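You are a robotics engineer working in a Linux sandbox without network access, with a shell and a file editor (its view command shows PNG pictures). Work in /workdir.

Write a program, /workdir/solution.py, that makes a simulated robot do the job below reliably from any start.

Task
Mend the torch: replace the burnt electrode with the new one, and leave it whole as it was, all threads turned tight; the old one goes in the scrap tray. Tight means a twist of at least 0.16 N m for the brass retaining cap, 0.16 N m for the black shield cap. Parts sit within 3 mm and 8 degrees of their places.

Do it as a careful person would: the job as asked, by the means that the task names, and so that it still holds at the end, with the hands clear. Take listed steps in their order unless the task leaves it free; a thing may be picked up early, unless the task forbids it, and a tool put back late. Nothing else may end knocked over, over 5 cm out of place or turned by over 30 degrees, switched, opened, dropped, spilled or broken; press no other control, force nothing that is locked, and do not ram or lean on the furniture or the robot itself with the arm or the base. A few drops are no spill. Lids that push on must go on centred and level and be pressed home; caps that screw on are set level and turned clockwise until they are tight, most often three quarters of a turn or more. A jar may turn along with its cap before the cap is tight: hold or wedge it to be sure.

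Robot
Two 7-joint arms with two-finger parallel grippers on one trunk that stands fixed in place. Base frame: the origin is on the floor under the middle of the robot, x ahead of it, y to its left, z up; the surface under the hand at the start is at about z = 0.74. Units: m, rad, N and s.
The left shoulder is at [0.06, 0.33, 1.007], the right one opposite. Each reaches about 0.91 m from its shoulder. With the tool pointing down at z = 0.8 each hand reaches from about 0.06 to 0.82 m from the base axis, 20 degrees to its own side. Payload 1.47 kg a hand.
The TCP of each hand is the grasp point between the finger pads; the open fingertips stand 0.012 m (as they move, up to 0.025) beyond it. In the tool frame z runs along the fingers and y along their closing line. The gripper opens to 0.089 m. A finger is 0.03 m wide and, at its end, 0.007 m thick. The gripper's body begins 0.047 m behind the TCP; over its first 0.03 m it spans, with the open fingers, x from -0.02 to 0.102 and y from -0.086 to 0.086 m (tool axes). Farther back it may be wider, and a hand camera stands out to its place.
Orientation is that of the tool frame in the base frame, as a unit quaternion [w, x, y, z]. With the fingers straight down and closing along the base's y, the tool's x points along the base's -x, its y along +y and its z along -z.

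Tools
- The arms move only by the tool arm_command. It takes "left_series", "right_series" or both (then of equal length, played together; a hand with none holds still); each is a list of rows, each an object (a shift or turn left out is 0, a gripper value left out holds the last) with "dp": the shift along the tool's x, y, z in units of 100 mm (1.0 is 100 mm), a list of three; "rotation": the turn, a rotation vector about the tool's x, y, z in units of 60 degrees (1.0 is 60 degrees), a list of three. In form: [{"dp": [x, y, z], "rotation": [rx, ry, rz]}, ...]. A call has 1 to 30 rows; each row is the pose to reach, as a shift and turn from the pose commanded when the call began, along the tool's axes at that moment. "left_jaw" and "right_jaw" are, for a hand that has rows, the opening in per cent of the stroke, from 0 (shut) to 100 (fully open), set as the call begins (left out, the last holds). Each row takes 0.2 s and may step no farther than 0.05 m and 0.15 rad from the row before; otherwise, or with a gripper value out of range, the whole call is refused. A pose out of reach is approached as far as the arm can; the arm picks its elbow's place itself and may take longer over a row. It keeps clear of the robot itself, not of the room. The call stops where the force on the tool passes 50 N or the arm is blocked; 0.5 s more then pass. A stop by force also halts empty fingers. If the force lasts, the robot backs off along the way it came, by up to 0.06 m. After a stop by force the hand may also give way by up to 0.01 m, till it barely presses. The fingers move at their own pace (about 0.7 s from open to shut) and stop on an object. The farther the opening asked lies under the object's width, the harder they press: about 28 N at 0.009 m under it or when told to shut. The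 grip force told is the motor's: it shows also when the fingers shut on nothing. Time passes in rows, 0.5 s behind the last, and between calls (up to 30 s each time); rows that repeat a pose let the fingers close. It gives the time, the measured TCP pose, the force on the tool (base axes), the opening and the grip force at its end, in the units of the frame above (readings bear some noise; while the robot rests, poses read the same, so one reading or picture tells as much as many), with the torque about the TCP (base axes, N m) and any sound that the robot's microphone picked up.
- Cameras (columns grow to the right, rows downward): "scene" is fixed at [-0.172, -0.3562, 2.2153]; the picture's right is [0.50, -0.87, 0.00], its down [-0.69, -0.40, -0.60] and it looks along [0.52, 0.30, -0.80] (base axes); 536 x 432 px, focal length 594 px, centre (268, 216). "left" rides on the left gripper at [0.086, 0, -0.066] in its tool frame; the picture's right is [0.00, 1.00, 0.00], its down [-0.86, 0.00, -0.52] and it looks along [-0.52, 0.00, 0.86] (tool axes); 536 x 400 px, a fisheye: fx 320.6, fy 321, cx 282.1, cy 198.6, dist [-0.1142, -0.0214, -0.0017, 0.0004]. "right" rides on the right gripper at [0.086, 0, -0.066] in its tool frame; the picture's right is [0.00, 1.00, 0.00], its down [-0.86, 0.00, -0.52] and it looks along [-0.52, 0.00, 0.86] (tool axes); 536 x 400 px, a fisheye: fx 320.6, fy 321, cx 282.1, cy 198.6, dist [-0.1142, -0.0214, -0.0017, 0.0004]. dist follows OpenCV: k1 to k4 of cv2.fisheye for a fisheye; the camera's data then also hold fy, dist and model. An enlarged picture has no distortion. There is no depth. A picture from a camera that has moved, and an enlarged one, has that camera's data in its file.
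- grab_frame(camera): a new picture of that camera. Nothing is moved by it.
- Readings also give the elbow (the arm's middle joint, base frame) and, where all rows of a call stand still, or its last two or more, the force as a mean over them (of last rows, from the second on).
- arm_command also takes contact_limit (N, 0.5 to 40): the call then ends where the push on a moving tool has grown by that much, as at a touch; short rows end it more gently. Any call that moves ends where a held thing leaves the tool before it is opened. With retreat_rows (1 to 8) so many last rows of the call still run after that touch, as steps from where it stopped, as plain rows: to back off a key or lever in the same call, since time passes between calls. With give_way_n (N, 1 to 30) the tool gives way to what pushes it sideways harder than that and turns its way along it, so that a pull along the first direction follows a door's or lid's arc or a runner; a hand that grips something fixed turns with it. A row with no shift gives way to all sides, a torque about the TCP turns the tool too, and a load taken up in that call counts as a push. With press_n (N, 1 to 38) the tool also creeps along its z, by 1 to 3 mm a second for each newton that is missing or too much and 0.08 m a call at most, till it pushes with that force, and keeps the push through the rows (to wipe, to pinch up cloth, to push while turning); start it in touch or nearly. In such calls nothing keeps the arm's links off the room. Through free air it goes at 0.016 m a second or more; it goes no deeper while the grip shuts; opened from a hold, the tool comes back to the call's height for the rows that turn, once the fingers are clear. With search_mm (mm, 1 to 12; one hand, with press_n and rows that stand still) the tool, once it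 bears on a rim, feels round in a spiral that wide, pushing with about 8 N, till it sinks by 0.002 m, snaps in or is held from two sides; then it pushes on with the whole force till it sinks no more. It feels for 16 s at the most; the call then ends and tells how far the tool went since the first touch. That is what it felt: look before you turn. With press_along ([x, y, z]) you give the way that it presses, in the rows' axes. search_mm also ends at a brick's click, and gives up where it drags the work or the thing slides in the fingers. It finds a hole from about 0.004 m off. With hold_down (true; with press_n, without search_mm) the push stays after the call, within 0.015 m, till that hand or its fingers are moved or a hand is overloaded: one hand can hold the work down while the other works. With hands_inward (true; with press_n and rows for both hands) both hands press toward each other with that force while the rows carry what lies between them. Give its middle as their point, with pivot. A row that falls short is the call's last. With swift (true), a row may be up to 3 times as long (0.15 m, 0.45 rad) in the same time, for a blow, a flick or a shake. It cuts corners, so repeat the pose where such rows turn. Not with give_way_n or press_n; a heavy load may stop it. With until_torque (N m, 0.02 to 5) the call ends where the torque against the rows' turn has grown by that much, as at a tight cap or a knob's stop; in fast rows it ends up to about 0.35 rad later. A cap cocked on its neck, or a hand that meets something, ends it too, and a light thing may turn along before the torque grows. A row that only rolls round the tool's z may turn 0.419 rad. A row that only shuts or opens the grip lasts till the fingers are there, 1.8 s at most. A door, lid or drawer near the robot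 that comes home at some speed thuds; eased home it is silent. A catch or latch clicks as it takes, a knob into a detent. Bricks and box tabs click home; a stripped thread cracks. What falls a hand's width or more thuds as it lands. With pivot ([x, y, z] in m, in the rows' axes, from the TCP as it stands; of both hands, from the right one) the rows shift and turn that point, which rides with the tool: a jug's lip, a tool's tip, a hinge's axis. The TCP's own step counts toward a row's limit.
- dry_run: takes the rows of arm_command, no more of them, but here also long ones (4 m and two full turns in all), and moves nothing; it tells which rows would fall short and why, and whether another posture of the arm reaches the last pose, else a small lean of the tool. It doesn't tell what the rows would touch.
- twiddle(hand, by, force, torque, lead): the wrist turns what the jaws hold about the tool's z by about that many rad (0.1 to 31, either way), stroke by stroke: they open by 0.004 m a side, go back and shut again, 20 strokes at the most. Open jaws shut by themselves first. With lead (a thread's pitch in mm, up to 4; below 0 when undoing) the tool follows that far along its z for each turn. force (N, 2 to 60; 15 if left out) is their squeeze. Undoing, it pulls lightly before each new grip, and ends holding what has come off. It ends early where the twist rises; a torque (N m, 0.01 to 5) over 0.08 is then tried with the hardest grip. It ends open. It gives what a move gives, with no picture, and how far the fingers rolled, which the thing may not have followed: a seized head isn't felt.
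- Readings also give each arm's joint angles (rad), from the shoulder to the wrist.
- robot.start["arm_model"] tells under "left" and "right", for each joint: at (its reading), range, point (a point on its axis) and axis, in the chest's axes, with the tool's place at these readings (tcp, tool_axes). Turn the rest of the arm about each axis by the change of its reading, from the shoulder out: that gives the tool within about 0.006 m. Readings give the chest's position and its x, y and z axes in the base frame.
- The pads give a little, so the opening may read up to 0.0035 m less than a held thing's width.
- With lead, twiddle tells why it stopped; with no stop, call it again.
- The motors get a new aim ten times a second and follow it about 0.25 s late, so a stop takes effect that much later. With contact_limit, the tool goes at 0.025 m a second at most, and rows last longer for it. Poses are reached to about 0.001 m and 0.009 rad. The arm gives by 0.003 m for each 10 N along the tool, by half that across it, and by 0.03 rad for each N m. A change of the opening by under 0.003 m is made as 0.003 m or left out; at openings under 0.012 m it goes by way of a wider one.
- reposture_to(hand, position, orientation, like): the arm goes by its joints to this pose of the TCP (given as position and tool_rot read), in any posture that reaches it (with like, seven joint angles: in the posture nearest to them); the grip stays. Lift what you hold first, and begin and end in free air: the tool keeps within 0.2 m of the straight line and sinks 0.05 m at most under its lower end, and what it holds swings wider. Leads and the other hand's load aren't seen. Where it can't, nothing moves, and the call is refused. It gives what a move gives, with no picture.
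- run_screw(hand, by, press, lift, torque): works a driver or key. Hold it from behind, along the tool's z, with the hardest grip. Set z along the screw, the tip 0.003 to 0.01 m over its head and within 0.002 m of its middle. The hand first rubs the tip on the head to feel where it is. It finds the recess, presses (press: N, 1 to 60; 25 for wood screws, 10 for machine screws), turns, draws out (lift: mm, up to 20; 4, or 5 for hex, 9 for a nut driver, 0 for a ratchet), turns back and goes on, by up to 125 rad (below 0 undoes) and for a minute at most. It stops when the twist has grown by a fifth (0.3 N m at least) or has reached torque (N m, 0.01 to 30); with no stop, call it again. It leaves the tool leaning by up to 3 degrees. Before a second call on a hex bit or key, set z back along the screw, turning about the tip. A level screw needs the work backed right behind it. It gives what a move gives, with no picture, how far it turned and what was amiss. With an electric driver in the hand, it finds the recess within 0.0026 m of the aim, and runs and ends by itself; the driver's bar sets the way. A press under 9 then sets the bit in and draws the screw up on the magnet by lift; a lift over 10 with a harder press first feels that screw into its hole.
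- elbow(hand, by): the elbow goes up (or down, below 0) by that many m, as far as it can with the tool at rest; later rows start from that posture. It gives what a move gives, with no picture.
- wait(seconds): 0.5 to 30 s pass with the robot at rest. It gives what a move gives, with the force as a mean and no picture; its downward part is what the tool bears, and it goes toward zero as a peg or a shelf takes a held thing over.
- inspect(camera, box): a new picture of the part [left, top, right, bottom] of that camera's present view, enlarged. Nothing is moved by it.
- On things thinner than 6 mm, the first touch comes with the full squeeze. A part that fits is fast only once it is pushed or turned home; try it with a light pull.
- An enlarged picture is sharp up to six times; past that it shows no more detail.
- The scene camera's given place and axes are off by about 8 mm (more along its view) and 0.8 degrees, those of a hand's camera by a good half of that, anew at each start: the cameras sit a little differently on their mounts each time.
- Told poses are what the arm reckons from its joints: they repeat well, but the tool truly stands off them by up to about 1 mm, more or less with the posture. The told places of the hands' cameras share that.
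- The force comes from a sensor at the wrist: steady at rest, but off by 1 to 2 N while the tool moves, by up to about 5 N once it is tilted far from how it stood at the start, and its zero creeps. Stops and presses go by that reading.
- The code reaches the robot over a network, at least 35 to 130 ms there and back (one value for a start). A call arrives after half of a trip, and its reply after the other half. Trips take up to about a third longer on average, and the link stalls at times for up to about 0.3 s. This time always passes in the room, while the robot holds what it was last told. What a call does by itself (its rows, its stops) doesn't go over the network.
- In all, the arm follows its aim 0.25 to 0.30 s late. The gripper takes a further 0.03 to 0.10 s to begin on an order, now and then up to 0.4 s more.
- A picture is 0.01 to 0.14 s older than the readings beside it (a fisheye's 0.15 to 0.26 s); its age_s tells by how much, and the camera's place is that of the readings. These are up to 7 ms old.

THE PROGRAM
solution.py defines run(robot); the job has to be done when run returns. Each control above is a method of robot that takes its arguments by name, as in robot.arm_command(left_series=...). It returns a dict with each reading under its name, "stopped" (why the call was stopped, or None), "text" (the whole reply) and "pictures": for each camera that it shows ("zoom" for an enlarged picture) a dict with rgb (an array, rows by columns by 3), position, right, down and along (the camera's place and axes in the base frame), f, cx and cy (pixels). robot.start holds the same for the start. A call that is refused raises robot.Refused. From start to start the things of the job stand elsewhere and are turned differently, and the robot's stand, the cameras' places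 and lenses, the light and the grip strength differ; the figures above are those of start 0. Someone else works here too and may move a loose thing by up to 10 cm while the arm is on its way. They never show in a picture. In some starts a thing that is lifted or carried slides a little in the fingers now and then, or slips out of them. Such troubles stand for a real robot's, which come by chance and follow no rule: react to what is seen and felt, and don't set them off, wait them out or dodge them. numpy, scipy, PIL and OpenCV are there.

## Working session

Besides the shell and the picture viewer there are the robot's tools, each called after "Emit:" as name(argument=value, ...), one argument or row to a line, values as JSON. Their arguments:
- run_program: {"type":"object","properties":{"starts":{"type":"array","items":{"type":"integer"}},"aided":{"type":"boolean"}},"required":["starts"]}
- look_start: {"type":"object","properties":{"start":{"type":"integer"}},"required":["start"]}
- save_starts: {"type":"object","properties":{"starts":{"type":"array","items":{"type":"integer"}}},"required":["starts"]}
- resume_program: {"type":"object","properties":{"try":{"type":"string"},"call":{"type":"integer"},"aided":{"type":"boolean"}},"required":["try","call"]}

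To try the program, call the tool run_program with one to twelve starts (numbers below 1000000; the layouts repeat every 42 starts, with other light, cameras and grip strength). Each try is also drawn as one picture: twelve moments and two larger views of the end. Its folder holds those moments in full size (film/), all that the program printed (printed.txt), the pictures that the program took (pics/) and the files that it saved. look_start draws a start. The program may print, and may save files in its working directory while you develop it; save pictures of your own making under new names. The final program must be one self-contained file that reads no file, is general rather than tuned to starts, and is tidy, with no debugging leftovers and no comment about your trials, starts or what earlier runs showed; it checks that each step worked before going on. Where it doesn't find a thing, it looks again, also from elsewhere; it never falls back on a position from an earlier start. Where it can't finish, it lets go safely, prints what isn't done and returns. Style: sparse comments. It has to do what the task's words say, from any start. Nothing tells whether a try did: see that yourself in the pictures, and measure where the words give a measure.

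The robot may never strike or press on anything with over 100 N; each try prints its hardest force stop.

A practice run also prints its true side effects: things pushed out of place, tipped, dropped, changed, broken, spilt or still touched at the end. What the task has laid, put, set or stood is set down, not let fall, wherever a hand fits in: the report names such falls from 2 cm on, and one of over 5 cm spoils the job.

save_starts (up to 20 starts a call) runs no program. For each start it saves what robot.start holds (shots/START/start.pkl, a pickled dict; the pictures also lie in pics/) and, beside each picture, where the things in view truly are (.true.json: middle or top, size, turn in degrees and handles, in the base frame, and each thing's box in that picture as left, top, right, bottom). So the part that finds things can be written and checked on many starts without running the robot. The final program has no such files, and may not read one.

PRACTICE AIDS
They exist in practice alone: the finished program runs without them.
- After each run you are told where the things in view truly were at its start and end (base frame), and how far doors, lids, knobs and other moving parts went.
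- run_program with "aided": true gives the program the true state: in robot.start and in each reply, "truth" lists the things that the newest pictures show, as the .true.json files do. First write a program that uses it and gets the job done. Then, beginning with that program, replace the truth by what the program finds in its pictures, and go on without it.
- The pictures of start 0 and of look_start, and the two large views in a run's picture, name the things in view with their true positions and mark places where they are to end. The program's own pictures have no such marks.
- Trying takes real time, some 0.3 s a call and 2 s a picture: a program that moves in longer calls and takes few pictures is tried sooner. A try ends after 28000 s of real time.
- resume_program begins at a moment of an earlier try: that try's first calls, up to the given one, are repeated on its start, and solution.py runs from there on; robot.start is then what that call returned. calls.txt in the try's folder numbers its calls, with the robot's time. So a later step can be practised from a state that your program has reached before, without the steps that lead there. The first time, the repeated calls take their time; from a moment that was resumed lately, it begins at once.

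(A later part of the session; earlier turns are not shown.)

```bash
cd /workdir && cat src/d_job.py
```

```text
from c_world import *  # DEV

TIGHT = 0.26
LEAN_LIMITS = -28, 58


class Eyes:
    """Keeps track of the torch, the tray and the parts."""

    def __init__(self, robot, arm):
        self.robot, self.arm = robot, arm
        self.mount, self.wide, self.table = np.zeros(6), None, None
        electrode = [(0, 0), (6, 0), (6, 31.8), (4.2, 36), (1.1, 36)]
        self.body = Part("torch", [(33, 8), (33, 28), (24, 28), (24, 52), (20, 52), (20, 61), (19, 62.3), (12.8, 62.3),
                                   (12.8, 73), (12, 74), (9.55, 74), (9.55, 81.2), (6.4, 81.2)])
        self.old = Part("burnt electrode", electrode, 74, 39, 12, BURNT)
        self.new = Part("new electrode", electrode, 74, 39, 12, COPPER)
        self.nozzle = Part("nozzle", [(10, 0), (12.5, 0), (12.5, 16), (9.8, 16), (9.8, 37), (4, 46), (0.7, 46)],
                           74, 44, 19.6, COPPER, droop=7)
        self.brass = Part("brass retaining cap", [(13.9, 0), (16.85, 0), (16.85, 31), (10.2, 31)],
                          63, 31, 33.7, BRASS, threaded=True)
        self.shield = Part("shield", [(10.3, 0), (16.5, 0), (16.5, 9), (13.2, 9), (13.2, 19), (6.5, 31), (2.4, 31)],
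                           94, 27, 33, STEEL, droop=18)
        self.cap = Part("black shield cap", [(20, 0), (24, 0), (24, 34), (22.2, 47), (19, 54), (13.6, 54)],
                        53, 33, 48, BLACK, threaded=True)
        self.built_in = [self.body, self.old, self.nozzle, self.brass, self.shield, self.cap]

    def seat(self, part):
        return self.table.torch + UP * part.seat

    def others(self, part):
        return [other for other in self.built_in + [self.new] if other is not part and other.foot is not None]

    def look(self):
        reply = self.robot.grab_frame(camera="left")
        self.wide = View(reply["pictures"]["left"], self.arm, self.mount)
        PIC(self.arm, self.wide, reply)  # DEV
        return self.wide

    def zoom(self, point, radius):
        lens = self.wide
        point = lens.tcp + lens.tool @ self.arm.R.T @ (point - self.arm.p)
        half = np.clip(radius * lens.picture["f"] / np.linalg.norm(point - lens.eye), 45, 110)
        pixel = np.clip(lens.project(point), 0, lens.size - 1)
        corners = np.clip([pixel - half, pixel + half], 0, lens.size - 1).astype(int).ravel().tolist()
        reply = self.robot.inspect(camera="left", box=corners)
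        view = View(reply["pictures"]["zoom"], self.arm, self.mount)
        PIC(self.arm, view, reply)  # DEV
        return view

    def lookouts(self, *points):
        """Slanting pictures of the points, each from the first side that the arm reaches."""
        for point, yaws in points:
            poses = [(at_height(point - back * attitude(yaw)[:, 0], TABLE + 0.24), yaw, lean)
                     for back, lean in ((0.15, 30), (0.27, 45)) for yaw in yaws]
            rooms = self.table.rooms(poses, [0] * len(poses), []) if self.table else [AMPLE] * len(poses)
            if self.arm.set_out([[pose] for pose, room in zip(poses, rooms) if room == AMPLE], jaw=0) is not None:
                yield self.look()

    def both_sides(self, point):
        return self.lookouts((point, (180, 150, 210, 120, 60)), (point, (270, 240, 90, 300, 220, 140)))

    def sweep(self, near):
        """Pictures round a place, and then of all the work area."""
        yield from self.both_sides(near)
        for x, y, yaws in ((-0.1, 0.17, (270, 225)), (-0.22, -0.05, (90, 270)), (-0.1, -0.18, (90, 135)),
                           (0.12, -0.18, (170, 135)), (0.12, 0.12, (180, 225))):
            yield from self.lookouts((self.table.torch + [x, y, 0], yaws))

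    def survey(self):
        arm, views, votes = self.arm, [], 0
        stack = [part.profile + [0, part.seat] for part in (self.body, self.shield, self.cap)]
        ahead = at_height(arm.shoulder + [0.6, -0.15, 0], TABLE)
        feet = grid(ahead, 0.27, 0.005)
        views.append(self.look())
        for view in self.lookouts(*[(ahead + [x, y, 0], (180, 90)) for x, y in ((0, 0), (0.05, -0.15), (-0.15, -0.1))]):
            views.append(view)
            votes = sum(cv2.dilate(rank(view, stack, feet.reshape(-1, 3), UP, 1.5, 0.006).reshape(feet.shape[:2]), disc(1))
                        for view in views)
            torch = feet.reshape(-1, 3)[votes.argmax()]
            SAY("torch", torch, votes.max(), votes[apart(feet, torch) > 0.04].max())  # DEV
            if votes.max() > 1.4 * votes[apart(feet, torch) > 0.04].max():
                break
        else:
            raise Trouble("the torch was not found")
        arm.wall = Table(torch, views).wall
        views += self.lookouts((torch + [0.17, 0.03, 0], (180, 200)), (torch + [0.17, -0.2, 0], (170, 150)),
                               (torch + [-0.08, -0.2, 0], (90, 135)))
        torch = self.calibrate(torch, stack, views)
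        for view in views:
            view.remount(self.mount)
        self.table = Table(torch, views)
        for part in self.built_in:
            part.foot, part.in_torch = self.seat(part), True
        if not any(map(self.table.see_tray, views)):
            self.find_tray(torch)
        self.find(self.new, self.guesses(self.new, views, [UP]) or [torch + [0.1, 0, 0]])
        self.table.blocked &= apart(self.table.cells, self.new.middle()) > 0.022

    def calibrate(self, torch, stack, views):
        """Looking at the torch from all round tells both its axis and how the camera sits on the hand."""
        ways = freedom(np.eye(3)[:2] * 0.005, mount=np.diag([0.003, 0.003, 0.003, 0.004, 0.004, 0.0015]))
        for yaws in ((45, 135, 225, 315), (290, 210, 130, 50), (70, 150, 230, 310)):
            zooms = []
            for far, yaw in zip((0, 1, 0, 1), yaws):
                self.arm.travel((torch + UP * (0.165 + 0.03 * far) + attitude(yaw)[:, 1] * 0.02 * far, yaw, 0), jaw=0.04)
                views.append(self.look())
                zooms.append(self.zoom(torch + UP * 0.07, 0.06))
            start = torch
            torch, _, found = fit(zooms, stack, torch, UP, ways, 40)
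            SAY("calibrated", torch, found, zooms[0].mount)  # DEV
            if found.min() > 0.5:
                self.mount = zooms[0].mount
                return torch
            torch = start
        raise Trouble("the torch could not be measured")

    def match(self, views, part, foot, axis, ways, widest):
        """Fit the part to the pictures. Returns how sure the fit is, its foot and its axis."""
        foot, axis, found = fit(views, [part.profile], foot, axis, ways, widest)
        colour = np.mean([part.coloured(view, self.table.wood, foot, axis) for view in views])
        SAY("  match", part.name, foot, axis, found, colour)  # DEV
        return found[0] * min(1, 0.5 + 1.25 * colour), foot, axis

    def match_height(self, part, foot, axis, heights):
        view = self.zoom(foot + axis * part.height / 2 + UP * np.mean(heights) / 2, part.height / 2 + 0.016)
        feet = foot + np.arange(*heights, 0.0005)[:, None] * UP
        foot = feet[rank(view, [part.profile], feet, axis, 3, 0.002).argmax()]
        return self.match([view], part, foot, axis, freedom(np.diag([0.0004, 0.0004, 0.002])), 5)

    def match_loose(self, view, part, foot, axis):
        feet = grid(foot, 0.007, 0.0007).reshape(-1, 3)
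        foot = feet[rank(view, [part.profile], feet, axis, 3, 0.002).argmax()]
        turns = [] if abs(axis[2]) > 0.9 else [UP * 0.1, np.cross(UP, axis) * 0.03]
        return self.match([view], part, foot, axis, freedom(np.eye(3)[:2] * 0.002, turns), 20 if turns else 5)

    def sight(self, part, both_ways=True):
        """Measure a loose part at its known place, also end for end. Returns whether it is still there."""
        view = self.zoom(part.middle(), part.height / 2 + 0.016)
        sure, foot, axis = self.match_loose(view, part, part.foot, part.axis)
        if sure < 0.35:
            return False
        part.foot, part.axis = foot, axis
        if both_ways and part is not self.old and (part.threaded or axis[2] < 0.9):
            flipped, foot, axis = self.match_loose(view, part, foot + axis * part.height, -axis)
            if flipped > sure + 0.05:
                part.foot, part.axis = foot, axis
        return True

    def on_torch(self, part):
        """Whether the part stands on the torch; its foot is then measured."""
        sure, foot, _ = self.match_height(part, self.seat(part), UP, (-0.002, 0.03))
        if sure > 0.33:
            part.foot, part.axis = at_height(self.table.torch, foot[2]), UP
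        part.in_torch = sure > 0.33
        return part.in_torch

    def over_torch(self, part, yaw):
        self.arm.travel((at_height(self.table.torch, TRAVEL), yaw, 0), jaw=part.opening)
        return self.on_torch(part)

    def guesses(self, part, views, axes):
        """The places at which the wide pictures look most like the part, also close to other things."""
        table, shown, best = self.table, 0, 0
        floors = table.floors(table.cells)
        for view in views:
            like = view.shows(table.wood + part.tone[0], part.tone[1]) * table.not_wood(view)
            shown += cv2.dilate(sample(like, view.project(floors + UP * part.radius)), disc(2)) > 0.5
        floors = floors[(cv2.erode(table.heights(self.others(part)), disc(4)) < 0.01) & (shown > 1) & table.bench]
        floors = np.vstack([floors, floors + [CELL / 2, CELL / 2, 0]])
        for axis in axes:
            feet = part.footing(floors, axis)
            scores = [rank(view, [part.profile], feet, axis, 1.2, 0.003) * part.coloured(view, table.wood, feet, axis)
                      for view in views]
            best = np.maximum(best, np.sort(scores, 0)[-2:].mean(0))
        return peaks(best, floors, 0.08)

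    def examine(self, part, place):
        """The best fit of the part near the place, whichever way it rests, from two enlarged pictures."""
        floors = self.table.floors(grid(place, 0.024, 0.002).reshape(-1, 3))
        views = [self.zoom(at_height(place, TABLE + part.radius), part.height / 2 + 0.03) for _ in self.both_sides(place)]
        fits = []
        for axis in part.rests() if views else ():
            feet = part.footing(floors, axis)
            foot = feet[sum(rank(view, [part.profile], feet, axis, 5, 0.0025) for view in views).argmax()]
            turns = [] if abs(axis[2]) > 0.9 else [UP * 0.1, np.cross(UP, axis) * 0.03]
            fits.append(self.match(views, part, foot, axis, freedom(np.eye(3)[:2] * 0.002, turns), 20))
        # Two pictures may disagree by a millimetre, so each judges the best fits alone.
        play = freedom(np.eye(3)[:2] * 0.001)
        fits = [(np.mean([self.match([view], part, foot, axis, play, 8)[0] for view in views]), foot, axis)
                for _, foot, axis in sorted(fits, key=lambda found: -found[0])[:4]]
        return max(fits, key=lambda found: found[0], default=(0, None, None))

    def suspects(self, part, likely):
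        """Places to examine. A likely one may come up again, as the part may still have been rolling."""
        yield from (place for place in likely if place[2] < TABLE + 0.06)
        views, seen = [], [self.table.torch]
        for view in self.sweep(likely[0]):
            views.append(view)
            places = self.table.novelties(view, part, self.others(part))
            for place in places + (self.guesses(part, views[-3:], part.rests())[:2] if len(views) > 1 else []):
                if (apart(np.array(seen), place) < 0.02).sum() < 1 + len(views) // 5:
                    seen.append(place)
                    yield place

    def find(self, part, likely):
        """Look for a part, first at or round the likely places."""
        SAY("find", part.name, likely)  # DEV
        part.foot, part.in_torch = None, False
        if apart(likely[0], self.table.torch) < 0.04 and self.over_torch(part, 90):
            return
        best = 0, None, None
        seen = []  # DEV
        for place in self.suspects(part, likely):
            best = max(best, self.examine(part, place), key=lambda found: found[0])
            seen.append(place); SAY("examined", place, best)  # DEV
            if best[0] > 0.5:
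                break
        else:
            if self.over_torch(part, 180):
                return
        if best[0] < 0.44:
            raise Trouble(f"the {part.name} was not found")
        _, part.foot, part.axis = best
        SAY("found", part.name, part.middle(), part.axis, best[0], len(seen))  # DEV

    def find_tray(self, near):
        if not any(map(self.table.see_tray, self.sweep(near))):
            raise Trouble("the scrap tray was not found")


class Job:
    def __init__(self, robot):
        self.robot, self.arm = robot, Arm(robot, "left")
        self.eyes = eyes = Eyes(robot, self.arm)
        self.held_foot, self.held_axis, self.opening, self.origin = None, None, 0.03, None
        self.tried, self.waiting = [], []
        outer = [eyes.cap, eyes.shield, eyes.brass, eyes.nozzle]
        self.steps = ([("take off", part, self.park) for part in outer] + [("scrap", eyes.old, self.scrap)]
                      + [("fit", part, self.fit_on) for part in [eyes.new] + outer[::-1]])

    def mend(self):
        Arm(self.robot, "right").swing_to(-35)
        self.arm.home()
        self.arm.jaw(0)
        self.eyes.survey()
        while self.steps:
            self.handle(*self.steps[0][1:])
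            del self.steps[0]
        self.arm.rise()
        self.arm.home()

    def handle(self, part, deliver):
        """Get hold of the part and deliver it, anew after each mishap."""
        for _ in range(14):
            try:
                SAY("HANDLE", part.name, deliver.__name__, part.in_torch)  # DEV
                if (self.take(part) if part.in_torch else self.pick(part)) and deliver(part):
                    return
            except Dropped as mishap:
                print(f"Looking for it again: {mishap}.")
                self.robot.wait(seconds=2)
                self.eyes.find(part, [self.arm.p])
        raise Trouble(f"the {part.name} could not be put in its place")

    def approach(self, poses, rooms, jaw=None):
        """Go over the first of the poses in reach, with as much room as there is. Returns its index, or None."""
        order = np.argsort(-rooms, kind="stable")[:np.count_nonzero(rooms)]
        routes = [[(at_height(poses[i][0], TRAVEL), *poses[i][1:]), poses[i]] for i in order]
        taken = self.arm.set_out(routes, jaw)
        SAY("choose", taken, len(order), taken is not None and (poses[order[taken]], rooms[order[taken]]))  # DEV
        return None if taken is None else order[taken]

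    def hover(self, pose, jaw=None):
        self.arm.travel((at_height(pose[0], TRAVEL), *pose[1:]), pose, jaw=jaw)

    def stances(self, point):
        """Yaws and leans for a place, the handiest first. Leaning reaches farther, or nearer."""
        outward = 180 + round(bearing(point - self.arm.shoulder), -1)
        return ([(yaw, 0) for yaw in sorted(range(30, 331, 15), key=lambda yaw: abs(yaw - 90))]
< truncated lines 281-286 >
...counts from its top end."""
        if abs(axis[2]) < 0.9:
            yaw = (yaw + 180 + bearing(axis)) % 360
        lowest = 0.0015 + 0.025 * np.cos(np.radians(lean)) + 0.015 * abs(np.sin(np.radians(lean)))
        if axis[2] > 0.9:
            return foot + UP * (max(part.grip, lowest) + lift), yaw, lean
        side = attitude(yaw)[:, 0]
        if lean == LEAN_LIMITS[0]:
            # To be stood up by leaning over, the part has to reach beyond the fingers.
            tcp = foot + side * (0.028 - part.extent(axis, -side))
        else:
            tcp = foot + axis * part.height / 2 + side * (shift * part.height - 0.01 * np.sin(np.radians(lean)))
        return at_height(tcp, foot[2] - part.extent(axis, -UP) + lowest + lift), yaw, lean

    def close_on(self, part):
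        """Shut the fingers on the part. Returns whether they hold it."""
        arm, endwise = self.arm, abs(part.axis @ self.arm.R[:, 1]) > 0.7
        arm.jaw(0)
        widths = [part.height] if endwise else [part.width] if part.axis[2] > 0.9 else [1.7 * part.radius, 2 * part.radius]
        if not min(widths) - 0.005 < arm.width < max(widths) + 0.004:
            SAY("bad width", arm.width)  # DEV
            arm.jaw(self.opening)
            return False
        # The pads centre the part and square it to themselves.
        self.held_axis = unit(arm.R.T @ part.axis * ([0, 1, 0] if endwise else [1, 0, 1]))
        self.held_foot = arm.R.T @ (part.middle() - arm.p) * [1, 0, 1] - self.held_axis * part.height / 2
        arm.load, part.in_torch, self.tried, self.origin = part, False, [], arm.aim()
        return True

    def ways_to_pick(self, part):
        """Stances for a loose part, first those from which it can be stood up, and the opening for each."""
        if part.axis[2] > 0.9:
            return [((yaw, lean, 0, lift), part.opening) for yaw, lean in self.stances(part.foot)
                    for lift in ((0,) if lean else (0, 0.006, 0.011))]
        if part.axis[2] < -0.9:
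            return [((yaw, lean or LEAN_LIMITS[0], 0, 0), part.opening) for yaw, lean in self.stances(part.foot)]
        ways = [] if part is self.eyes.old else [((0, LEAN_LIMITS[0], 0, 0), part.opening)]
        leans, lifts = (0, 25, -25, 45), (0, 0.008) if part.radius > 0.012 else (0,)
        across = [(lean, shift) for shift in (0, 0.3, -0.3) for lean in leans] + [(0, 0.55), (0, -0.55)]
        endwise = [(lean, 0) for lean in leans] + [(0, 0.3), (0, -0.3)]
        for yaws, holds, opening in (((0, 180), across, part.opening), ((0, 180), across, part.opening - 0.008),
                                     ((90, 270), endwise, part.height + 0.012), ((20, 160, 200, 340), across, part.opening)):
            ways += [((yaw, *hold, lift), opening) for lift in lifts for hold in holds for yaw in yaws]
        return ways

    def pick(self, part):
        """Pick up a loose part, looking at it again at each stage of the way down."""
        arm, eyes, upright = self.arm, self.eyes, part.axis[2] > 0.9
        stances, openings = zip(*sorted(self.ways_to_pick(part), key=lambda way: self.tried.count(way[0])))
        poses = [self.grasp(part, part.foot, part.axis, *stance) for stance in stances]
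        rooms = eyes.table.rooms(poses, openings, eyes.others(part))
        enough = [AMPLE if upright and not lean and not lift else 3 for _, lean, _, lift in stances]
        best = self.approach(poses, np.minimum(rooms, enough), part.opening)
        if best is None:
            self.make_room(part)
            return False
        stance, self.opening, planned = stances[best], openings[best], part.axis
        self.tried.append(stance)

        def aim():
            return self.grasp(part, part.foot, part.axis, *stance)[:2]

        if eyes.sight(part) and part.axis @ planned > 0:
            arm.go(at_height(aim()[0], part.foot[2] + part.extent(part.axis, UP) + 0.042), aim()[1], jaw=self.opening)
            if eyes.sight(part) and part.axis @ planned > 0:
                tcp, yaw = aim()
                arm.go(at_height(tcp, arm.aim_p[2]), yaw)
                if not arm.touch(tcp, 6) and not arm.go(tcp):
                    eyes.sight(part, both_ways=False)
                    arm.go(aim()[0])
                    if self.close_on(part):
                        return True
        if part.axis @ planned > 0:
            eyes.find(part, [part.middle()])
        return False

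    def make_room(self, part):
        """Move the nearest loose part out of the way."""
        near = [other for other in self.eyes.others(part) if apart(other.middle(), part.middle()) < 0.1
                and not other.in_torch and other is not self.eyes.old and other not in self.waiting]
        if not near:
            raise Trouble(f"the hand cannot get at the {part.name}")
        self.waiting.append(part)
        self.handle(min(near, key=lambda other: apart(other.middle(), part.middle())), self.park)
        self.waiting.pop()

    def take(self, part):
        """Take the uppermost part off the torch."""
        arm, eyes = self.arm, self.eyes
        yaw, self.opening = 20 if part.threaded else 90, part.opening
        self.hover((eyes.seat(part) + UP * part.grip, yaw, 0), part.opening)
        if eyes.on_torch(part):
            if part.foot[2] < eyes.seat(part)[2] + 0.002:
                part.foot = eyes.seat(part)
            tcp = part.foot + UP * part.grip
            if not arm.touch(tcp, 6) and not arm.go(tcp) and self.close_on(part):
                if part.threaded:
                    self.unscrew(part, tcp)
                return True
        eyes.find(part, [eyes.table.torch])
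        return False

    def unscrew(self, part, tcp):
        arm, rise = self.arm, 0.00125
        for _ in range(10):
            if not arm.touch(tcp + UP * 0.005, 5):
                return
            arm.go(tcp)
            arm.roll(300, rise)
            tcp = tcp + UP * rise
            arm.let_go(part.opening)
            arm.roll(-300)
            arm.go(tcp, 20, 0)
            arm.jaw(0)
            arm.load = part
        arm.let_go(part.opening)
        raise Trouble(f"the {part.name} does not come off")

    def foot_now(self):
        return self.arm.p + self.arm.R @ self.held_foot

    def reached(self, part, foot, slack):
        """Whether the held part is down at foot. If it seems not, it may have slid in the fingers."""
        arm = self.arm
        if self.foot_now()[2] > foot[2] + slack:
            sure, seen, _ = self.eyes.match_height(part, self.foot_now(), arm.R @ self.held_axis, (-0.02, 0.003))
            if sure > 0.25:
                self.held_foot = arm.R.T @ (at_height(self.foot_now(), seen[2]) - arm.p)
        SAY("gap", part.name, self.foot_now()[2] - foot[2], arm.force)  # DEV
        return self.foot_now()[2] < foot[2] + slack

    def lower(self, part, foot, slack):
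        """Let the held part down until it bears. Returns whether it got to foot."""
        tcp = foot - self.arm.aim_R @ self.held_foot
        return any(self.arm.touch(tcp - UP * 0.015, limit) and self.reached(part, foot, slack) for limit in (4, 7))

    def resting(self, part, floor, yaw, lean):
        """The hand's pose that rests the held part's middle over a point of the floor."""
        R = attitude(yaw, lean)
        return part.footing(floor, R @ self.held_axis) - R @ self.held_foot, yaw, lean

    def set_down(self, part, floor):
        """Set the held part down on the point that the hand stands over, and see how it came to rest."""
        arm, axis = self.arm, self.arm.aim_R @ self.held_axis
        foot = part.footing(floor, axis)
        arm.go(foot - arm.aim_R @ self.held_foot + UP * 0.03)
        if not self.lower(part, foot, 0.006):
            return False
        part.axis = part.settle(axis)[0]
        part.foot = part.footing(floor, part.axis)
        arm.let_go(self.opening)
        arm.go(at_height(arm.aim_p, floor[2] + part.height + 0.045), step=0.03)
        if not self.eyes.sight(part):
            self.eyes.find(part, [floor])
        return True

    def clear_spots(self, part):
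        eyes, table = self.eyes, self.eyes.table
        space = cv2.distanceTransform(np.uint8(table.heights(eyes.others(part)) == 0), cv2.DIST_L2, 5) * CELL
        good = ((space > part.radius + 0.035) & (table.cells[..., 1] < self.arm.wall - 0.2)
                & (np.abs(apart(table.cells, self.arm.shoulder) - 0.52) < 0.16))
        for other in self.waiting + [eyes.new] * (part is not eyes.new and not eyes.new.in_torch):
            good &= apart(table.cells, other.middle()) > 0.1
        spots = table.cells[::4, ::4][good[::4, ::4]]
        return spots[np.argsort(apart(spots, table.torch + [-0.11, 0.02, 0]))[:200]]

    def park(self, part):
        """Put the held part on a clear spot: upright if the hand can lean that far, else on its side."""
        eyes, table = self.eyes, self.eyes.table

        def awkwardness(lean):
            axis, tipping = part.settle(attitude(0, lean) @ self.held_axis)
            return axis[2] < 0.9, tipping + 0.01 * abs(lean)

        lean = min(range(LEAN_LIMITS[0], LEAN_LIMITS[1] + 1), key=awkwardness)
        on_side = awkwardness(lean)[0]
        for _ in range(4):
            spots, others = self.clear_spots(part), eyes.others(part)
            if lean == 0 and not on_side:
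                ways = [(spot, yaw) for yaw in (90, 180, 270) for spot in spots[:70]]
            else:
                ways = [(spot, yaw) for spot in spots for yaw in (180, 210, 150, 240, 120, 270, 90)]
            poses = [self.resting(part, spot, yaw, lean) for spot, yaw in ways]
            rooms = table.rooms(poses, [self.opening] * len(ways), others)
            if on_side:
                rooms = np.minimum(rooms, self.rooms_to_raise(part, ways, lean))
            best = self.approach(poses, rooms)
            if best is None:
                break
            spot = ways[best][0]
            if (lean > 15 or table.bare(eyes.look(), spot, part.radius + 0.012)) and self.set_down(part, spot):
                return True
            table.blocked |= apart(table.cells, spot) < 0.02
        raise Trouble(f"no clear spot was found for the {part.name}")

    def rooms_to_raise(self, part, ways, lean):
        """For each way of laying the held part down, the room for the grasp that then stands it up."""
        axes = [part.settle(attitude(yaw, lean) @ self.held_axis)[0] for _, yaw in ways]
        poses = [self.grasp(part, part.footing(spot, axis), axis, 0, LEAN_LIMITS[0]) for (spot, _), axis in zip(ways, axes)]
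        handy = [55 < yaw < 215 and 0.4 < apart(tcp + 0.13 * attitude(yaw)[:, 0], self.arm.shoulder) < 0.66
                 for tcp, yaw, _ in poses]
        return np.where(handy, self.eyes.table.rooms(poses, [part.opening] * len(ways), self.eyes.others(part)), 0)

    def scrap(self, part):
        eyes, table = self.eyes, self.eyes.table
        for _ in range(6):
            tray = table.tray
            poses = [self.resting(part, tray + UP * TRAY_FLOOR, *stance) for stance in self.stances(tray)]
            best = self.approach(poses, table.rooms(poses, [self.opening] * len(poses), eyes.others(part)))
            if best is None:
                break
            if not table.see_tray(eyes.look()):
                eyes.find_tray(tray)
                self.hover(poses[best])
            if apart(table.tray, tray) < 0.007 and self.set_down(part, tray + UP * TRAY_FLOOR):
                self.arm.rise()
                if not table.see_tray(eyes.look()):
                    eyes.find_tray(tray)
                SAY("tray", table.tray, part.foot)  # DEV
                return apart(part.middle(), table.tray) < 0.035
        raise Trouble("the scrap tray could not be reached")

    def fit_on(self, part):
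        arm, eyes = self.arm, self.eyes
        seat, slack = eyes.seat(part), 0.011 if part.threaded else 0.003
        if self.held_axis[2] < -0.999:
            self.hover((seat - attitude(90) @ self.held_foot, 90, 0))
            if self.lower(part, seat, slack) or self.feel_in(part, seat, slack):
                height = self.foot_now()[2]
                arm.let_go(part.opening)
                if part.threaded and not self.screw(part, at_height(seat, height)):
                    part.in_torch = True
                    return False
                return self.seated(part)
        self.park(part)
        return False

    def feel_in(self, part, seat, slack):
        self.arm.send([(np.zeros(3), np.zeros(3))] * 2, press_n=8, search_mm=5)
        return self.reached(part, seat, slack)

    def seated(self, part):
        """Look from above whether the part is home in the torch."""
        eyes = self.eyes
        for yaw in (90, 180):
            if eyes.over_torch(part, yaw) and part.foot[2] < eyes.seat(part)[2] + 0.002:
                return True
        if not part.in_torch:
            eyes.find(part, [eyes.table.torch])
        return False

    def screw(self, part, foot):
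        """Run the cap down its thread and, once it is seen to be home, tighten it."""
        arm, seat = self.arm, self.eyes.seat(part)
        tcp = foot + UP * part.grip
        for _ in range(9):
            arm.roll(320 - arm.aim()[1])
            arm.go(tcp, 320, 0)
            arm.jaw(0)
            stop = arm.roll(-300, step=15, press_n=4, until_torque=0.12)
            arm.jaw(part.opening)
            tcp = at_height(seat, max(arm.p[2], seat[2] + part.grip))
            if stop:
                break
        arm.roll(150 - arm.aim()[1])
        arm.go(seat + UP * part.grip, 150, 0)
        if not self.eyes.on_torch(part) or part.foot[2] > seat[2] + 0.002:
            return False
        idle = arm.torque[2]
        arm.jaw(0)
        for _ in range(40):
            arm.roll(-2)
            if arm.torque[2] - idle > TIGHT:
                break
        twist = arm.torque[2] - idle
        arm.jaw(part.opening)
        print(f"The {part.name} is turned to {twist:.2f} N m.")
        return twist > TIGHT

    def give_up(self, trouble):
        print(f"Stopped: {trouble}. Not done: {', '.join(f'{verb} the {part.name}' for verb, part, _ in self.steps)}.")
        arm = self.arm
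        for way_out in (lambda: arm.load and self.park(arm.load), lambda: arm.load and self.hover(self.origin),
                        lambda: arm.load and arm.touch(at_height(arm.aim_p, TABLE), 4),
                        lambda: arm.let_go(self.opening), arm.rise):
            try:
                way_out()
            except (Trouble, self.robot.Refused) as error:
                print(f"While letting go: {error}.")


def run(robot):
    job = Job(robot)
    WATCH(job)  # DEV
    try:
        job.mend()
        print("The torch is mended.")
    except (Trouble, robot.Refused) as trouble:
        job.give_up(trouble)
    except Exception:  # DEV
        import traceback; traceback.print_exc(file=sys.stdout)  # DEV
    SAVE()  # DEV
```

```bash
cd /workdir && cat src/c_world.py && sed -n 278,290p src/d_job.py
```

```text
from b_vision import *  # DEV

# Tones against the table's wood, and their spread.
WOOD = (-0.005, -0.01, -0.2), (0.055, 0.12, 0.7)
COPPER = (0.42, -0.45, -0.6), (0.2, 0.3, 0.9)
BURNT = (-0.05, 0.24, -1.25), (0.13, 0.15, 0.95)
BRASS = (0.08, -0.63, -0.25), (0.22, 0.37, 1.1)
STEEL = (-0.04, 0.08, -0.45), (0.12, 0.2, 0.8)
BLACK = (-0.08, 0.18, -1.05), (0.18, 0.24, 0.9)
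TIN = (-0.21, 0.25, 0.1), (0.12, 0.2, 1.0)

# Half lengths and height, and the height of the tray's floor.
PLATE = np.array([0.05, 0.06, 0.008])
TRAY = np.array([0.045, 0.04, 0.025])
TRAY_FLOOR = 0.004
AMPLE = 5


class Part:
    """A turned part, in mm: its profile (radius, height), its foot's height in the torch, and how it is gripped."""

    def __init__(self, name, profile, seat=0, grip=0, width=0, tone=STEEL, droop=0, threaded=False):
        self.name, self.tone, self.droop, self.threaded = name, tone, droop, threaded
        self.profile, self.seat, self.grip, self.width = (np.array(mm) / 1000 for mm in (profile, seat, grip, width))
        self.radius, self.height = self.profile.max(0)
        self.opening = 2 * self.radius + 0.015
        self.foot, self.axis, self.in_torch = None, UP, False

    def middle(self):
        return self.foot + self.axis * self.height / 2

    def extent(self, axis, way):
        """How far the part reaches from its foot along way."""
        cos = np.clip(axis @ way, -1, 1)
        return (self.profile @ [np.sqrt(1 - cos * cos), cos]).max()

    def lying(self, heading):
        return spin(UP * np.radians(heading)) @ spin([0, np.radians(90 + self.droop), 0]) @ UP

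    def rests(self):
        return [UP] + [-UP] * self.threaded + [self.lying(heading) for heading in range(0, 360, 15)]

    def settle(self, axis):
        """The axis with which it comes to rest when let go like this, and the angle through which it tips."""
        tilt = np.degrees(np.arccos(np.clip(axis[2], -1, 1)))
        if tilt < 0.55 * np.degrees(np.arctan2(self.radius, self.height / 2)):
            return UP, tilt
        return self.lying(bearing(axis)), abs(tilt - 90 - self.droop)

    def footing(self, floors, axis):
        """Its foot when it rests with its middle over points of the floor."""
        return floors + at_height(-axis * self.height / 2, self.extent(axis, -UP))

    def coloured(self, view, wood, feet, axis):
        """The share of its surface that shows its colour, if it were at feet."""
        z = np.linspace(0.12, 0.88, 5) * self.height
        r = 0.8 * np.interp(z, self.profile[:, 1], self.profile[:, 0])
        skin = np.vstack([np.c_[r * np.cos(angle), r * np.sin(angle), z] for angle in (-0.6, 0, 0.6)])
        pixels = view.project(feet[..., None, :] + skin @ frames(view.eye, feet, axis)[0])
        return sample(view.shows(wood + self.tone[0], self.tone[1]), pixels).mean(-1)


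def disc(cells):
    side = np.arange(-cells, cells + 1)
    return (np.hypot(side[:, None], side) < cells + 0.3).astype(np.uint8)


def peaks(scores, places, least):
    """Up to four places of the highest scores, well apart."""
    found = []
    while len(found) < 4 and scores.max(initial=0) > least:
        found.append(places[np.unravel_index(scores.argmax(), scores.shape)])
        scores = scores * (apart(places, found[-1]) > 0.04)
    return found


class Table:
    """The table top round the torch: where bare wood shows, and how high the rest may stand."""

    def __init__(self, torch, views):
        self.cells, self.torch = grid(torch, 0.4, CELL), torch
        self.tray, self.tray_axes = None, None
        tones = np.array([sample(view.tones, view.project(self.cells)) for view in views])
        seen = tones[..., 2] > 0.5
        near = tones[seen & (apart(self.cells, torch) < 0.2)]
        self.wood = np.median(near, 0)
        for _ in range(3):
            self.wood = np.median(near[(np.abs(near - self.wood) < [0.12, 0.2, 0.7]).all(1)], 0)
        votes = (np.abs(tones - self.wood - WOOD[0]) < WOOD[1]).all(-1).sum(0)
        free = (votes >= np.maximum(0.25 * seen.sum(0), 1)).astype(np.uint8)
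        _, blobs, stats, _ = cv2.connectedComponentsWithStats(1 - cv2.morphologyEx(free, cv2.MORPH_OPEN, disc(2)))
        area = stats[blobs, cv2.CC_STAT_AREA] * (blobs > 0)
        self.blocked, self.large = area > 5, area > 2000
        self.wall = self.cells[0, (~self.blocked).sum(0) * CELL > 0.1, 1].max(initial=torch[1] + 0.3)
        self.blocked &= self.outside(torch, np.eye(3), PLATE) > 0.01
        self.bench = (self.cells[..., 1] < self.wall - 0.04) & (self.cells[..., 0] < torch[0] + 0.27)

    def outside(self, centre, axes, size):
        return (np.abs((self.cells - centre) @ axes)[..., :2] - size[:2]).max(-1)

    def heights(self, parts, small=0.03):
        # Small things are taken to be low, large ones to rise like the leaning cards.
        run = (self.large & (self.cells[..., 0] > self.torch[0] - 0.15)) * CELL
        for i in range(1, len(run)):
            run[i] += run[i - 1] * self.large[i]
        heights = np.clip(2 * run + (self.cells[..., 1] > self.wall), small, 0.3) * self.blocked
        heights[self.outside(self.torch, np.eye(3), PLATE) < 0.001] = PLATE[2]
        if self.tray is not None:
            outside = self.outside(self.tray, self.tray_axes, TRAY)
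            heights[outside < 0.002] = TRAY[2] + 0.002
            heights[outside < -0.005] = TRAY_FLOOR
        for part in parts:
            for z in np.linspace(0, part.height, 12):
                r, centre = np.interp(z, part.profile[:, 1], part.profile[:, 0]), part.foot + part.axis * z
                top = centre[2] + r * np.hypot(*part.axis[:2]) + 0.004 - TABLE
                heights = np.maximum(heights, top * (apart(self.cells, centre) < r + CELL / 2))
        return heights.astype(np.float32)

    def under(self, points):
        """Indices of the cells under the points."""
        cells = np.round((points - self.cells[0, 0])[..., :2] / CELL).astype(int).clip(0, len(self.cells) - 1)
        return cells[..., 0], cells[..., 1]

    def floors(self, points):
        """The points of the table, the torch's plate or the tray's floor under these."""
        heights = self.heights([])[self.under(points)]
        return points * [1, 1, 0] + UP * (TABLE + heights * (heights < 0.01))[..., None]

    def rooms(self, poses, openings, parts):
        """The room for each pose of the hand: 0 for none, 1 if the small things are flat, and so on up to AMPLE."""
        heights, rooms = self.heights(parts), []
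        grown = np.dstack([self.heights(parts, 0.018)] + [cv2.dilate(heights, disc(cells)) for cells in range(AMPLE - 1)])
        grown = TABLE + np.where(grown > 0, grown, -0.002)
        hands = {opening: hand_points(opening) for opening in set(openings)}
        for (tcp, yaw, lean), opening in zip(poses, openings):
            points = tcp + hands[opening] @ attitude(yaw, lean).T
            rooms.append((points[:, 2:] > grown[self.under(points)]).all(0).sum())
        return np.array(rooms)

    def not_wood(self, view):
        return (1 - view.shows(self.wood + WOOD[0], WOOD[1])) * (view.tones[..., 2] > 1.9)

    def novelties(self, view, part, others):
        """Places where something of the part's size shows on what was bare wood."""
        heights, spots = self.heights(others), self.cells + UP * part.radius
        tops, rays = cv2.dilate(heights, disc(2)), view.eye - spots
        hidden = (heights > 0) | (cv2.dilate(np.uint8(self.large), disc(5)) > 0) | ~self.bench
        for z in np.arange(0, 0.13, 0.005):
            hidden |= tops[self.under(spots + rays * z / rays[..., 2:])] > z + part.radius + 0.003
        odd = sample(self.not_wood(view), view.project(spots)) * ~hidden
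        return peaks(cv2.GaussianBlur(odd, (0, 0), 1.3 + 0.45 * part.radius / CELL), self.cells, 0.2)

    def bare(self, view, spot, radius):
        around = self.cells[apart(self.cells, spot) < radius]
        return sample(view.shows(self.wood + WOOD[0], WOOD[1]), view.project(around)).mean() > 0.8

    def see_tray(self, view):
        """Look for the tray's rim round a patch of tin. Returns whether it was found."""
        tin = sample(view.shows(self.wood + TIN[0], TIN[1]), view.project(self.cells + UP * TRAY[2] / 2))
        ring = disc(21) - np.pad(disc(17), 4)
        hemmed = cv2.filter2D(np.float32(self.blocked), -1, ring / ring.sum())
        whole = cv2.erode(sample(view.clear, view.project(self.cells + UP * TRAY[2])), disc(11))
        centres = self.cells[(cv2.blur(tin, (13, 13)) > 0.5) & (hemmed < 0.3) & (whole > 0)
                             & (apart(self.cells, self.torch) > 0.08)]
        if not len(centres):
            return False
        along = np.linspace(-0.75, 0.75, 12)
        ways = [spin(UP * np.pi / 2 * quarter) for quarter in range(4)]
        rim = np.vstack([np.c_[0 * along + 1, along, 0 * along + 1] @ way.T for way in ways]) * (TRAY - [0.001, 0.001, 0])
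        tangents = np.repeat([way[:, 1] for way in ways], len(along), 0)
        field, best = cv2.GaussianBlur(view.edges[..., :2], (0, 0), 2), (0, None, None)
        for axes in (spin(UP * np.radians(turn)) for turn in range(0, 180, 5)):
            pixels, normals = view.lines(centres[:, None] + rim @ axes.T, tangents @ axes.T)
            scores = agreement(sample(field, pixels), normals).mean(1)
            if scores.max() > best[0]:
                best = scores.max(), centres[scores.argmax()], axes
        self.score, self.best = best[0], best  # DEV
        if best[0] > 0.45:
            _, self.tray, self.tray_axes = best
            self.blocked &= self.outside(self.tray, self.tray_axes, TRAY) > 0.014
        return best[0] > 0.45
        """Yaws and leans for a place, the handiest first. Leaning reaches farther, or nearer."""
        outward = 180 + round(bearing(point - self.arm.shoulder), -1)
        return ([(yaw, 0) for yaw in sorted(range(30, 331, 15), key=lambda yaw: abs(yaw - 90))]
                + [(outward + side, lean) for sides in ((0, -20, 20, -40, 40), (60, -60, 80, -80))
                   for lean in (20, 30, 40, 50, 56, -25) for side in sides])

    @staticmethod
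    def grasp(part, foot, axis, yaw, lean, shift=0, lift=0):
        """The hand's pose for a loose part. For a lying one, yaw counts from its top end."""
        if abs(axis[2]) < 0.9:
            yaw = (yaw + 180 + bearing(axis)) % 360
        lowest = 0.0015 + 0.025 * np.cos(np.radians(lean)) + 0.015 * abs(np.sin(np.radians(lean)))
        if axis[2] > 0.9:
```

```bash
cd /workdir && cat src/a_motion.py
```

```text
"""Replace the burnt electrode of the plasma torch, with the left hand and its camera."""
import cv2
import numpy as np
from scipy.spatial.transform import Rotation

UP = np.array([0.0, 0.0, 1.0])
TABLE = 0.74
TRAVEL = TABLE + 0.18
STROKE = 0.089
CELL = 0.004


class Trouble(Exception):
    """The job cannot go on."""


class Dropped(Trouble):
    """The held part has left the fingers."""


def unit(v):
    return v / np.maximum(np.linalg.norm(v, axis=-1, keepdims=True), 1e-12)


def spin(vector):
    return cv2.Rodrigues(np.asarray(vector, float))[0]


def rotvec(matrix):
    return Rotation.from_matrix(matrix).as_rotvec()


def attitude(yaw, lean=0.0):
    """Tool axes. At yaw 0 the camera is on the robot's side; lean tips the fingers toward the camera's side."""
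    return spin(UP * np.radians(yaw)) @ spin([0, np.radians(lean), 0]) @ np.diag([-1.0, 1.0, -1.0])


def at_height(point, z):
    return np.array([point[0], point[1], z])


def bearing(vector):
    return np.degrees(np.arctan2(vector[1], vector[0]))


def apart(a, b):
    return np.linalg.norm((a - b)[..., :2], axis=-1)


def grid(centre, reach, step):
    side = np.arange(-reach, reach + step / 2, step)
    return centre + np.stack(np.meshgrid(side, side, [0.0], indexing="ij"), -1)[:, :, 0]


def line(*stops, step=0.045):
    """Poses on straight lines from the first stop through the others, each given as (position, yaw, lean)."""
    poses = []
    for (p0, yaw0, lean0), (p, yaw, lean) in zip(stops, stops[1:]):
        count = int(np.ceil(max(np.linalg.norm(p - p0) / step, np.hypot(yaw - yaw0, lean - lean0) / 7.2, 1)))
        for f in np.arange(1, count + 1) / count:
            poses.append((p0 + (p - p0) * f, attitude(yaw0 + (yaw - yaw0) * f, lean0 + (lean - lean0) * f)))
    return poses


class Arm:
    def __init__(self, robot, side):
        self.robot, self.side = robot, side
        self.model = robot.start["arm_model"][side]
        self.chest = np.array(robot.start["chest position"])
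        self.shoulder = self.chest + self.model["point"][0]
        self.wall = self.shoulder[1] + 0.165
        self.load = None
        self.read(robot.start)
        self.aim_p, self.aim_R, self.doubt = self.p.copy(), self.R.copy(), 1.0

    def read(self, reply):
        def own(name):
            return np.array(reply[f"{self.side}_{name}"])

        self.p, self.R = own("position"), Rotation.from_quat(np.roll(own("tool_rot"), -1)).as_matrix()
        self.width, self.q = float(own("gripper_width")), own("joint angles")
        self.force, self.torque = own("force"), own("wrist_torque")

    def mind(self, stop):
        if self.load and (self.width < 0.005 or "left the tool" in (stop or "")):
            part, self.load = self.load, None
            raise Dropped(f"the {part.name} slipped out of the fingers")
        return stop

    def aim(self):
        """The commanded position, yaw (unwrapped by the wrist joint) and lean."""
        R = self.aim_R
        guess = 180 + np.degrees(self.q[6] - self.q[0] - self.q[2])
        yaw = np.degrees(np.arctan2(-R[0, 1], R[1, 1]))
        return self.aim_p, guess + (yaw - guess + 180) % 360 - 180, np.degrees(np.arctan2(R[2, 0], -R[2, 2]))

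    def chain(self, q):
        """Joint points with the TCP last, tool axes and Jacobian at the joint angles q."""
        points = self.chest + np.vstack([self.model["point"], self.model["tcp"]])
        axes = np.vstack([self.model["axis"], self.model["tool_axes"]])
        for i in range(7):
            turn = spin(unit(axes[i]) * (q[i] - self.model["at"][i]))
            points[i + 1:] = (points[i + 1:] - points[i]) @ turn.T + points[i]
            axes[i + 1:] = axes[i + 1:] @ turn.T
        return points, axes[7:].T, np.vstack([np.cross(axes[:7], points[7] - points[:7]).T, axes[:7].T])

    def track(self, q, p, R, rounds=3, free=1):
        for _ in range(rounds):
            points, axes, J = self.chain(q)
            error = np.r_[p - points[7], rotvec(R @ axes.T)]
            q = q + np.clip((J * free).T @ np.linalg.solve(J * free @ J.T + 1e-5 * np.eye(6), error), -0.4, 0.4)
        return q if np.linalg.norm(error) < 0.003 else None

    def easy(self, q):
        """Whether the posture is clear of the wall, of the joints' limits and of places where the arm swerves."""
        if q is None:
            return False
        points, (low, high) = self.chain(q)[0], np.array(self.model["range"]).T
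        return (min((q - low).min(), (high - q).min()) > 0.08 and abs(q[2]) < 0.9 and 0.65 < q[3] < 2.65 and q[5] > 0.2
                and points[3, 1] < self.wall - 0.15 and points[4:7, 1].max() < self.wall - 0.11
                and points[7, 0] > 0.2 and bearing(points[4] - self.shoulder) > -70)

    def rehearse(self, q, poses):
        """Whether the arm, moving its joints least, gets through the poses with ease."""
        for pose in poses:
            q = self.track(q, *pose)
            if not self.easy(q):
                return False
        return True

    def leads(self, route):
        return self.rehearse(self.q, line(self.aim(), *route))

    def posture_for(self, start, *stops):
        """Plain joint angles at the start from which the stops can be passed, or None."""
        p, R = start[0], attitude(*start[1:])
        turn = -np.radians(bearing(p - 0.27 * R[:, 2] - self.shoulder))
        for twist in (0, 0.5, -0.5):
            q = np.array([turn - twist, 0.2, twist, 1.8, 0, 1.1, np.radians(start[1]) + turn - np.pi])
            q = self.track(q, p, R, 10, np.arange(7) != 2)
            if self.easy(q) and self.rehearse(q, line(start, *stops)):
                return q
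        return None

    def send(self, steps, jaw=None, **options):
        rows = [{"dp": (shift * 10).tolist(), "rotation": (turn * 3 / np.pi).tolist()} for shift, turn in steps]
        if jaw is not None:
            options[self.side + "_jaw"] = float(np.clip(100 * jaw / STROKE, 0, 100))
        reply = self.robot.arm_command(**{self.side + "_series": rows}, **options)
        self.read(reply)
        stop, (shift, turn) = reply["stopped"], steps[-1]
        if stop and "row's line" in stop and shift.any() and np.linalg.norm(turn) < 0.02:
            way = unit(self.aim_R @ shift)
            self.aim_p, self.doubt = self.aim_p + way * (way @ (self.p - self.aim_p)), max(self.doubt, 0.4)
        elif stop or "press_n" in options:
            self.aim_p, self.aim_R, self.doubt = self.p.copy(), self.R.copy(), 1.0
        else:
            self.aim_p, self.aim_R = self.aim_p + self.aim_R @ shift, self.aim_R @ spin(turn)
        LOG(self, reply, options)  # DEV
        if "blocked" in (self.mind(stop) or ""):
            raise Trouble("the arm is blocked")
        return stop

    def go(self, p, yaw=None, lean=None, jaw=None, step=None, **options):
        """Move on a straight line, gently when loaded. Returns why the move was stopped, or None."""
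        (_, yaw0, lean0), step = self.aim(), step or (0.02 if self.load else 0.045)
        poses = line(self.aim(), (p, yaw0 if yaw is None else yaw, lean0 if lean is None else lean), step=step)
        while poses:
            batch, poses = poses[:22], poses[22:]
            if not poses and not options:
                batch += batch[-1:] * 2
            back = self.aim_R.T
            stop = self.send([(back @ (q - self.aim_p), rotvec(back @ R)) for q, R in batch], jaw, **options)
            if stop:
                return stop
        # Rows count from the commanded pose, which isn't told: keep an estimate of it.
        if not options and np.linalg.norm(self.p - self.aim_p) < 0.003:
            gain = self.doubt / (self.doubt + 1)
            self.doubt = self.doubt * (1 - gain) + 0.01
            self.aim_p = self.aim_p + gain * (self.p - self.aim_p)
            self.aim_R = spin(gain * rotvec(self.R @ self.aim_R.T)) @ self.aim_R
        return None

    def touch(self, p, limit):
        """Creep toward p. Returns whether something was met on the way."""
        return self.go(p, step=0.004, contact_limit=limit) is not None

    def rise(self):
        if self.aim_p[2] < TRAVEL - 0.002:
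            self.go(at_height(self.aim_p, TRAVEL))

    def repose(self, pose, like):
        """Go to the pose by the joints, unless the hand would dip or near the wall. Returns whether it got there."""
        p, R = pose[0], attitude(*pose[1:])
        way = np.array([self.chain(q)[0] for q in np.linspace(self.q, like, 12)])
        if way[:, 7, 2].min() < TRAVEL - 0.012 or way[1:, 3, 1].max() > max(self.wall - 0.145, way[0, 3, 1] + 0.005):
            return False
        try:
            reply = self.robot.reposture_to(hand=self.side, position=p.tolist(), like=like.tolist(),
                                            orientation=np.roll(Rotation.from_matrix(R).as_quat(), 1).tolist())
        except self.robot.Refused:
            SAY("REFUSED", pose)  # DEV
            return False
        self.read(reply)
        LOG(self, reply, {"like": like})  # DEV
        arrived = not reply["stopped"] and np.linalg.norm(self.p - p) < 0.005
        self.aim_p, self.aim_R, self.doubt = (p.copy(), R, 0.3) if arrived else (self.p.copy(), self.R.copy(), 1.0)
        self.mind(reply["stopped"])
        return arrived

    def home(self, yaw=90):
        """Take up a plain posture high over the work."""
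        for _ in range(3):
            pose = self.shoulder + [0.5, -0.18, 0.04], np.clip(self.aim()[1], 30, 330), 0
            if self.repose(pose, self.posture_for(pose)) and not self.go(pose[0], yaw):
                return
            self.go(self.aim_p + 0.04 * (UP + unit(pose[0] - self.aim_p)))
        raise Trouble("the arm finds no way back")

    def set_out(self, routes, jaw=None):
        """Go to the first stop of the first route that the arm can follow. Returns its index, or None."""
        self.rise()
        for i, route in enumerate(routes):
            like = self.posture_for(*route)
            if like is None:
                continue
            if not self.leads(route):
                self.home(route[0][1])
            if not self.leads(route):
                self.repose(route[0], like)
            if self.leads(route):
                if self.go(*route[0], jaw):
                    raise Trouble("the hand met something on its way")
                return i
            SAY("ASTRAY", route[0], like, self.q)  # DEV
        return None

    def travel(self, *stops, jaw=None):
        if self.set_out([stops], jaw) is None:
            raise Trouble("a place is out of reach")

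    def jaw(self, opening):
        self.send([(np.zeros(3), np.zeros(3))], opening)

    def let_go(self, opening):
        self.load = None
        self.jaw(opening)

    def roll(self, degrees, rise=0.0, step=23.0, **options):
        """Turn the upright hand anticlockwise as seen from above."""
        count = max(int(np.ceil(abs(degrees) / step)), 1)
        shares = np.arange(1, count + 1) / count
        return self.send([(-UP * rise * f, -UP * np.radians(degrees) * f) for f in shares], **options)

    def swing_to(self, azimuth):
        """Turn the whole arm about its shoulder."""
        offset = self.p - self.shoulder
        turns = np.outer(np.arange(1, 15) / 14, UP * np.radians(azimuth - bearing(offset)))
        self.send([(self.R.T @ (spin(turn) @ offset - offset), self.R.T @ turn) for turn in turns])
```

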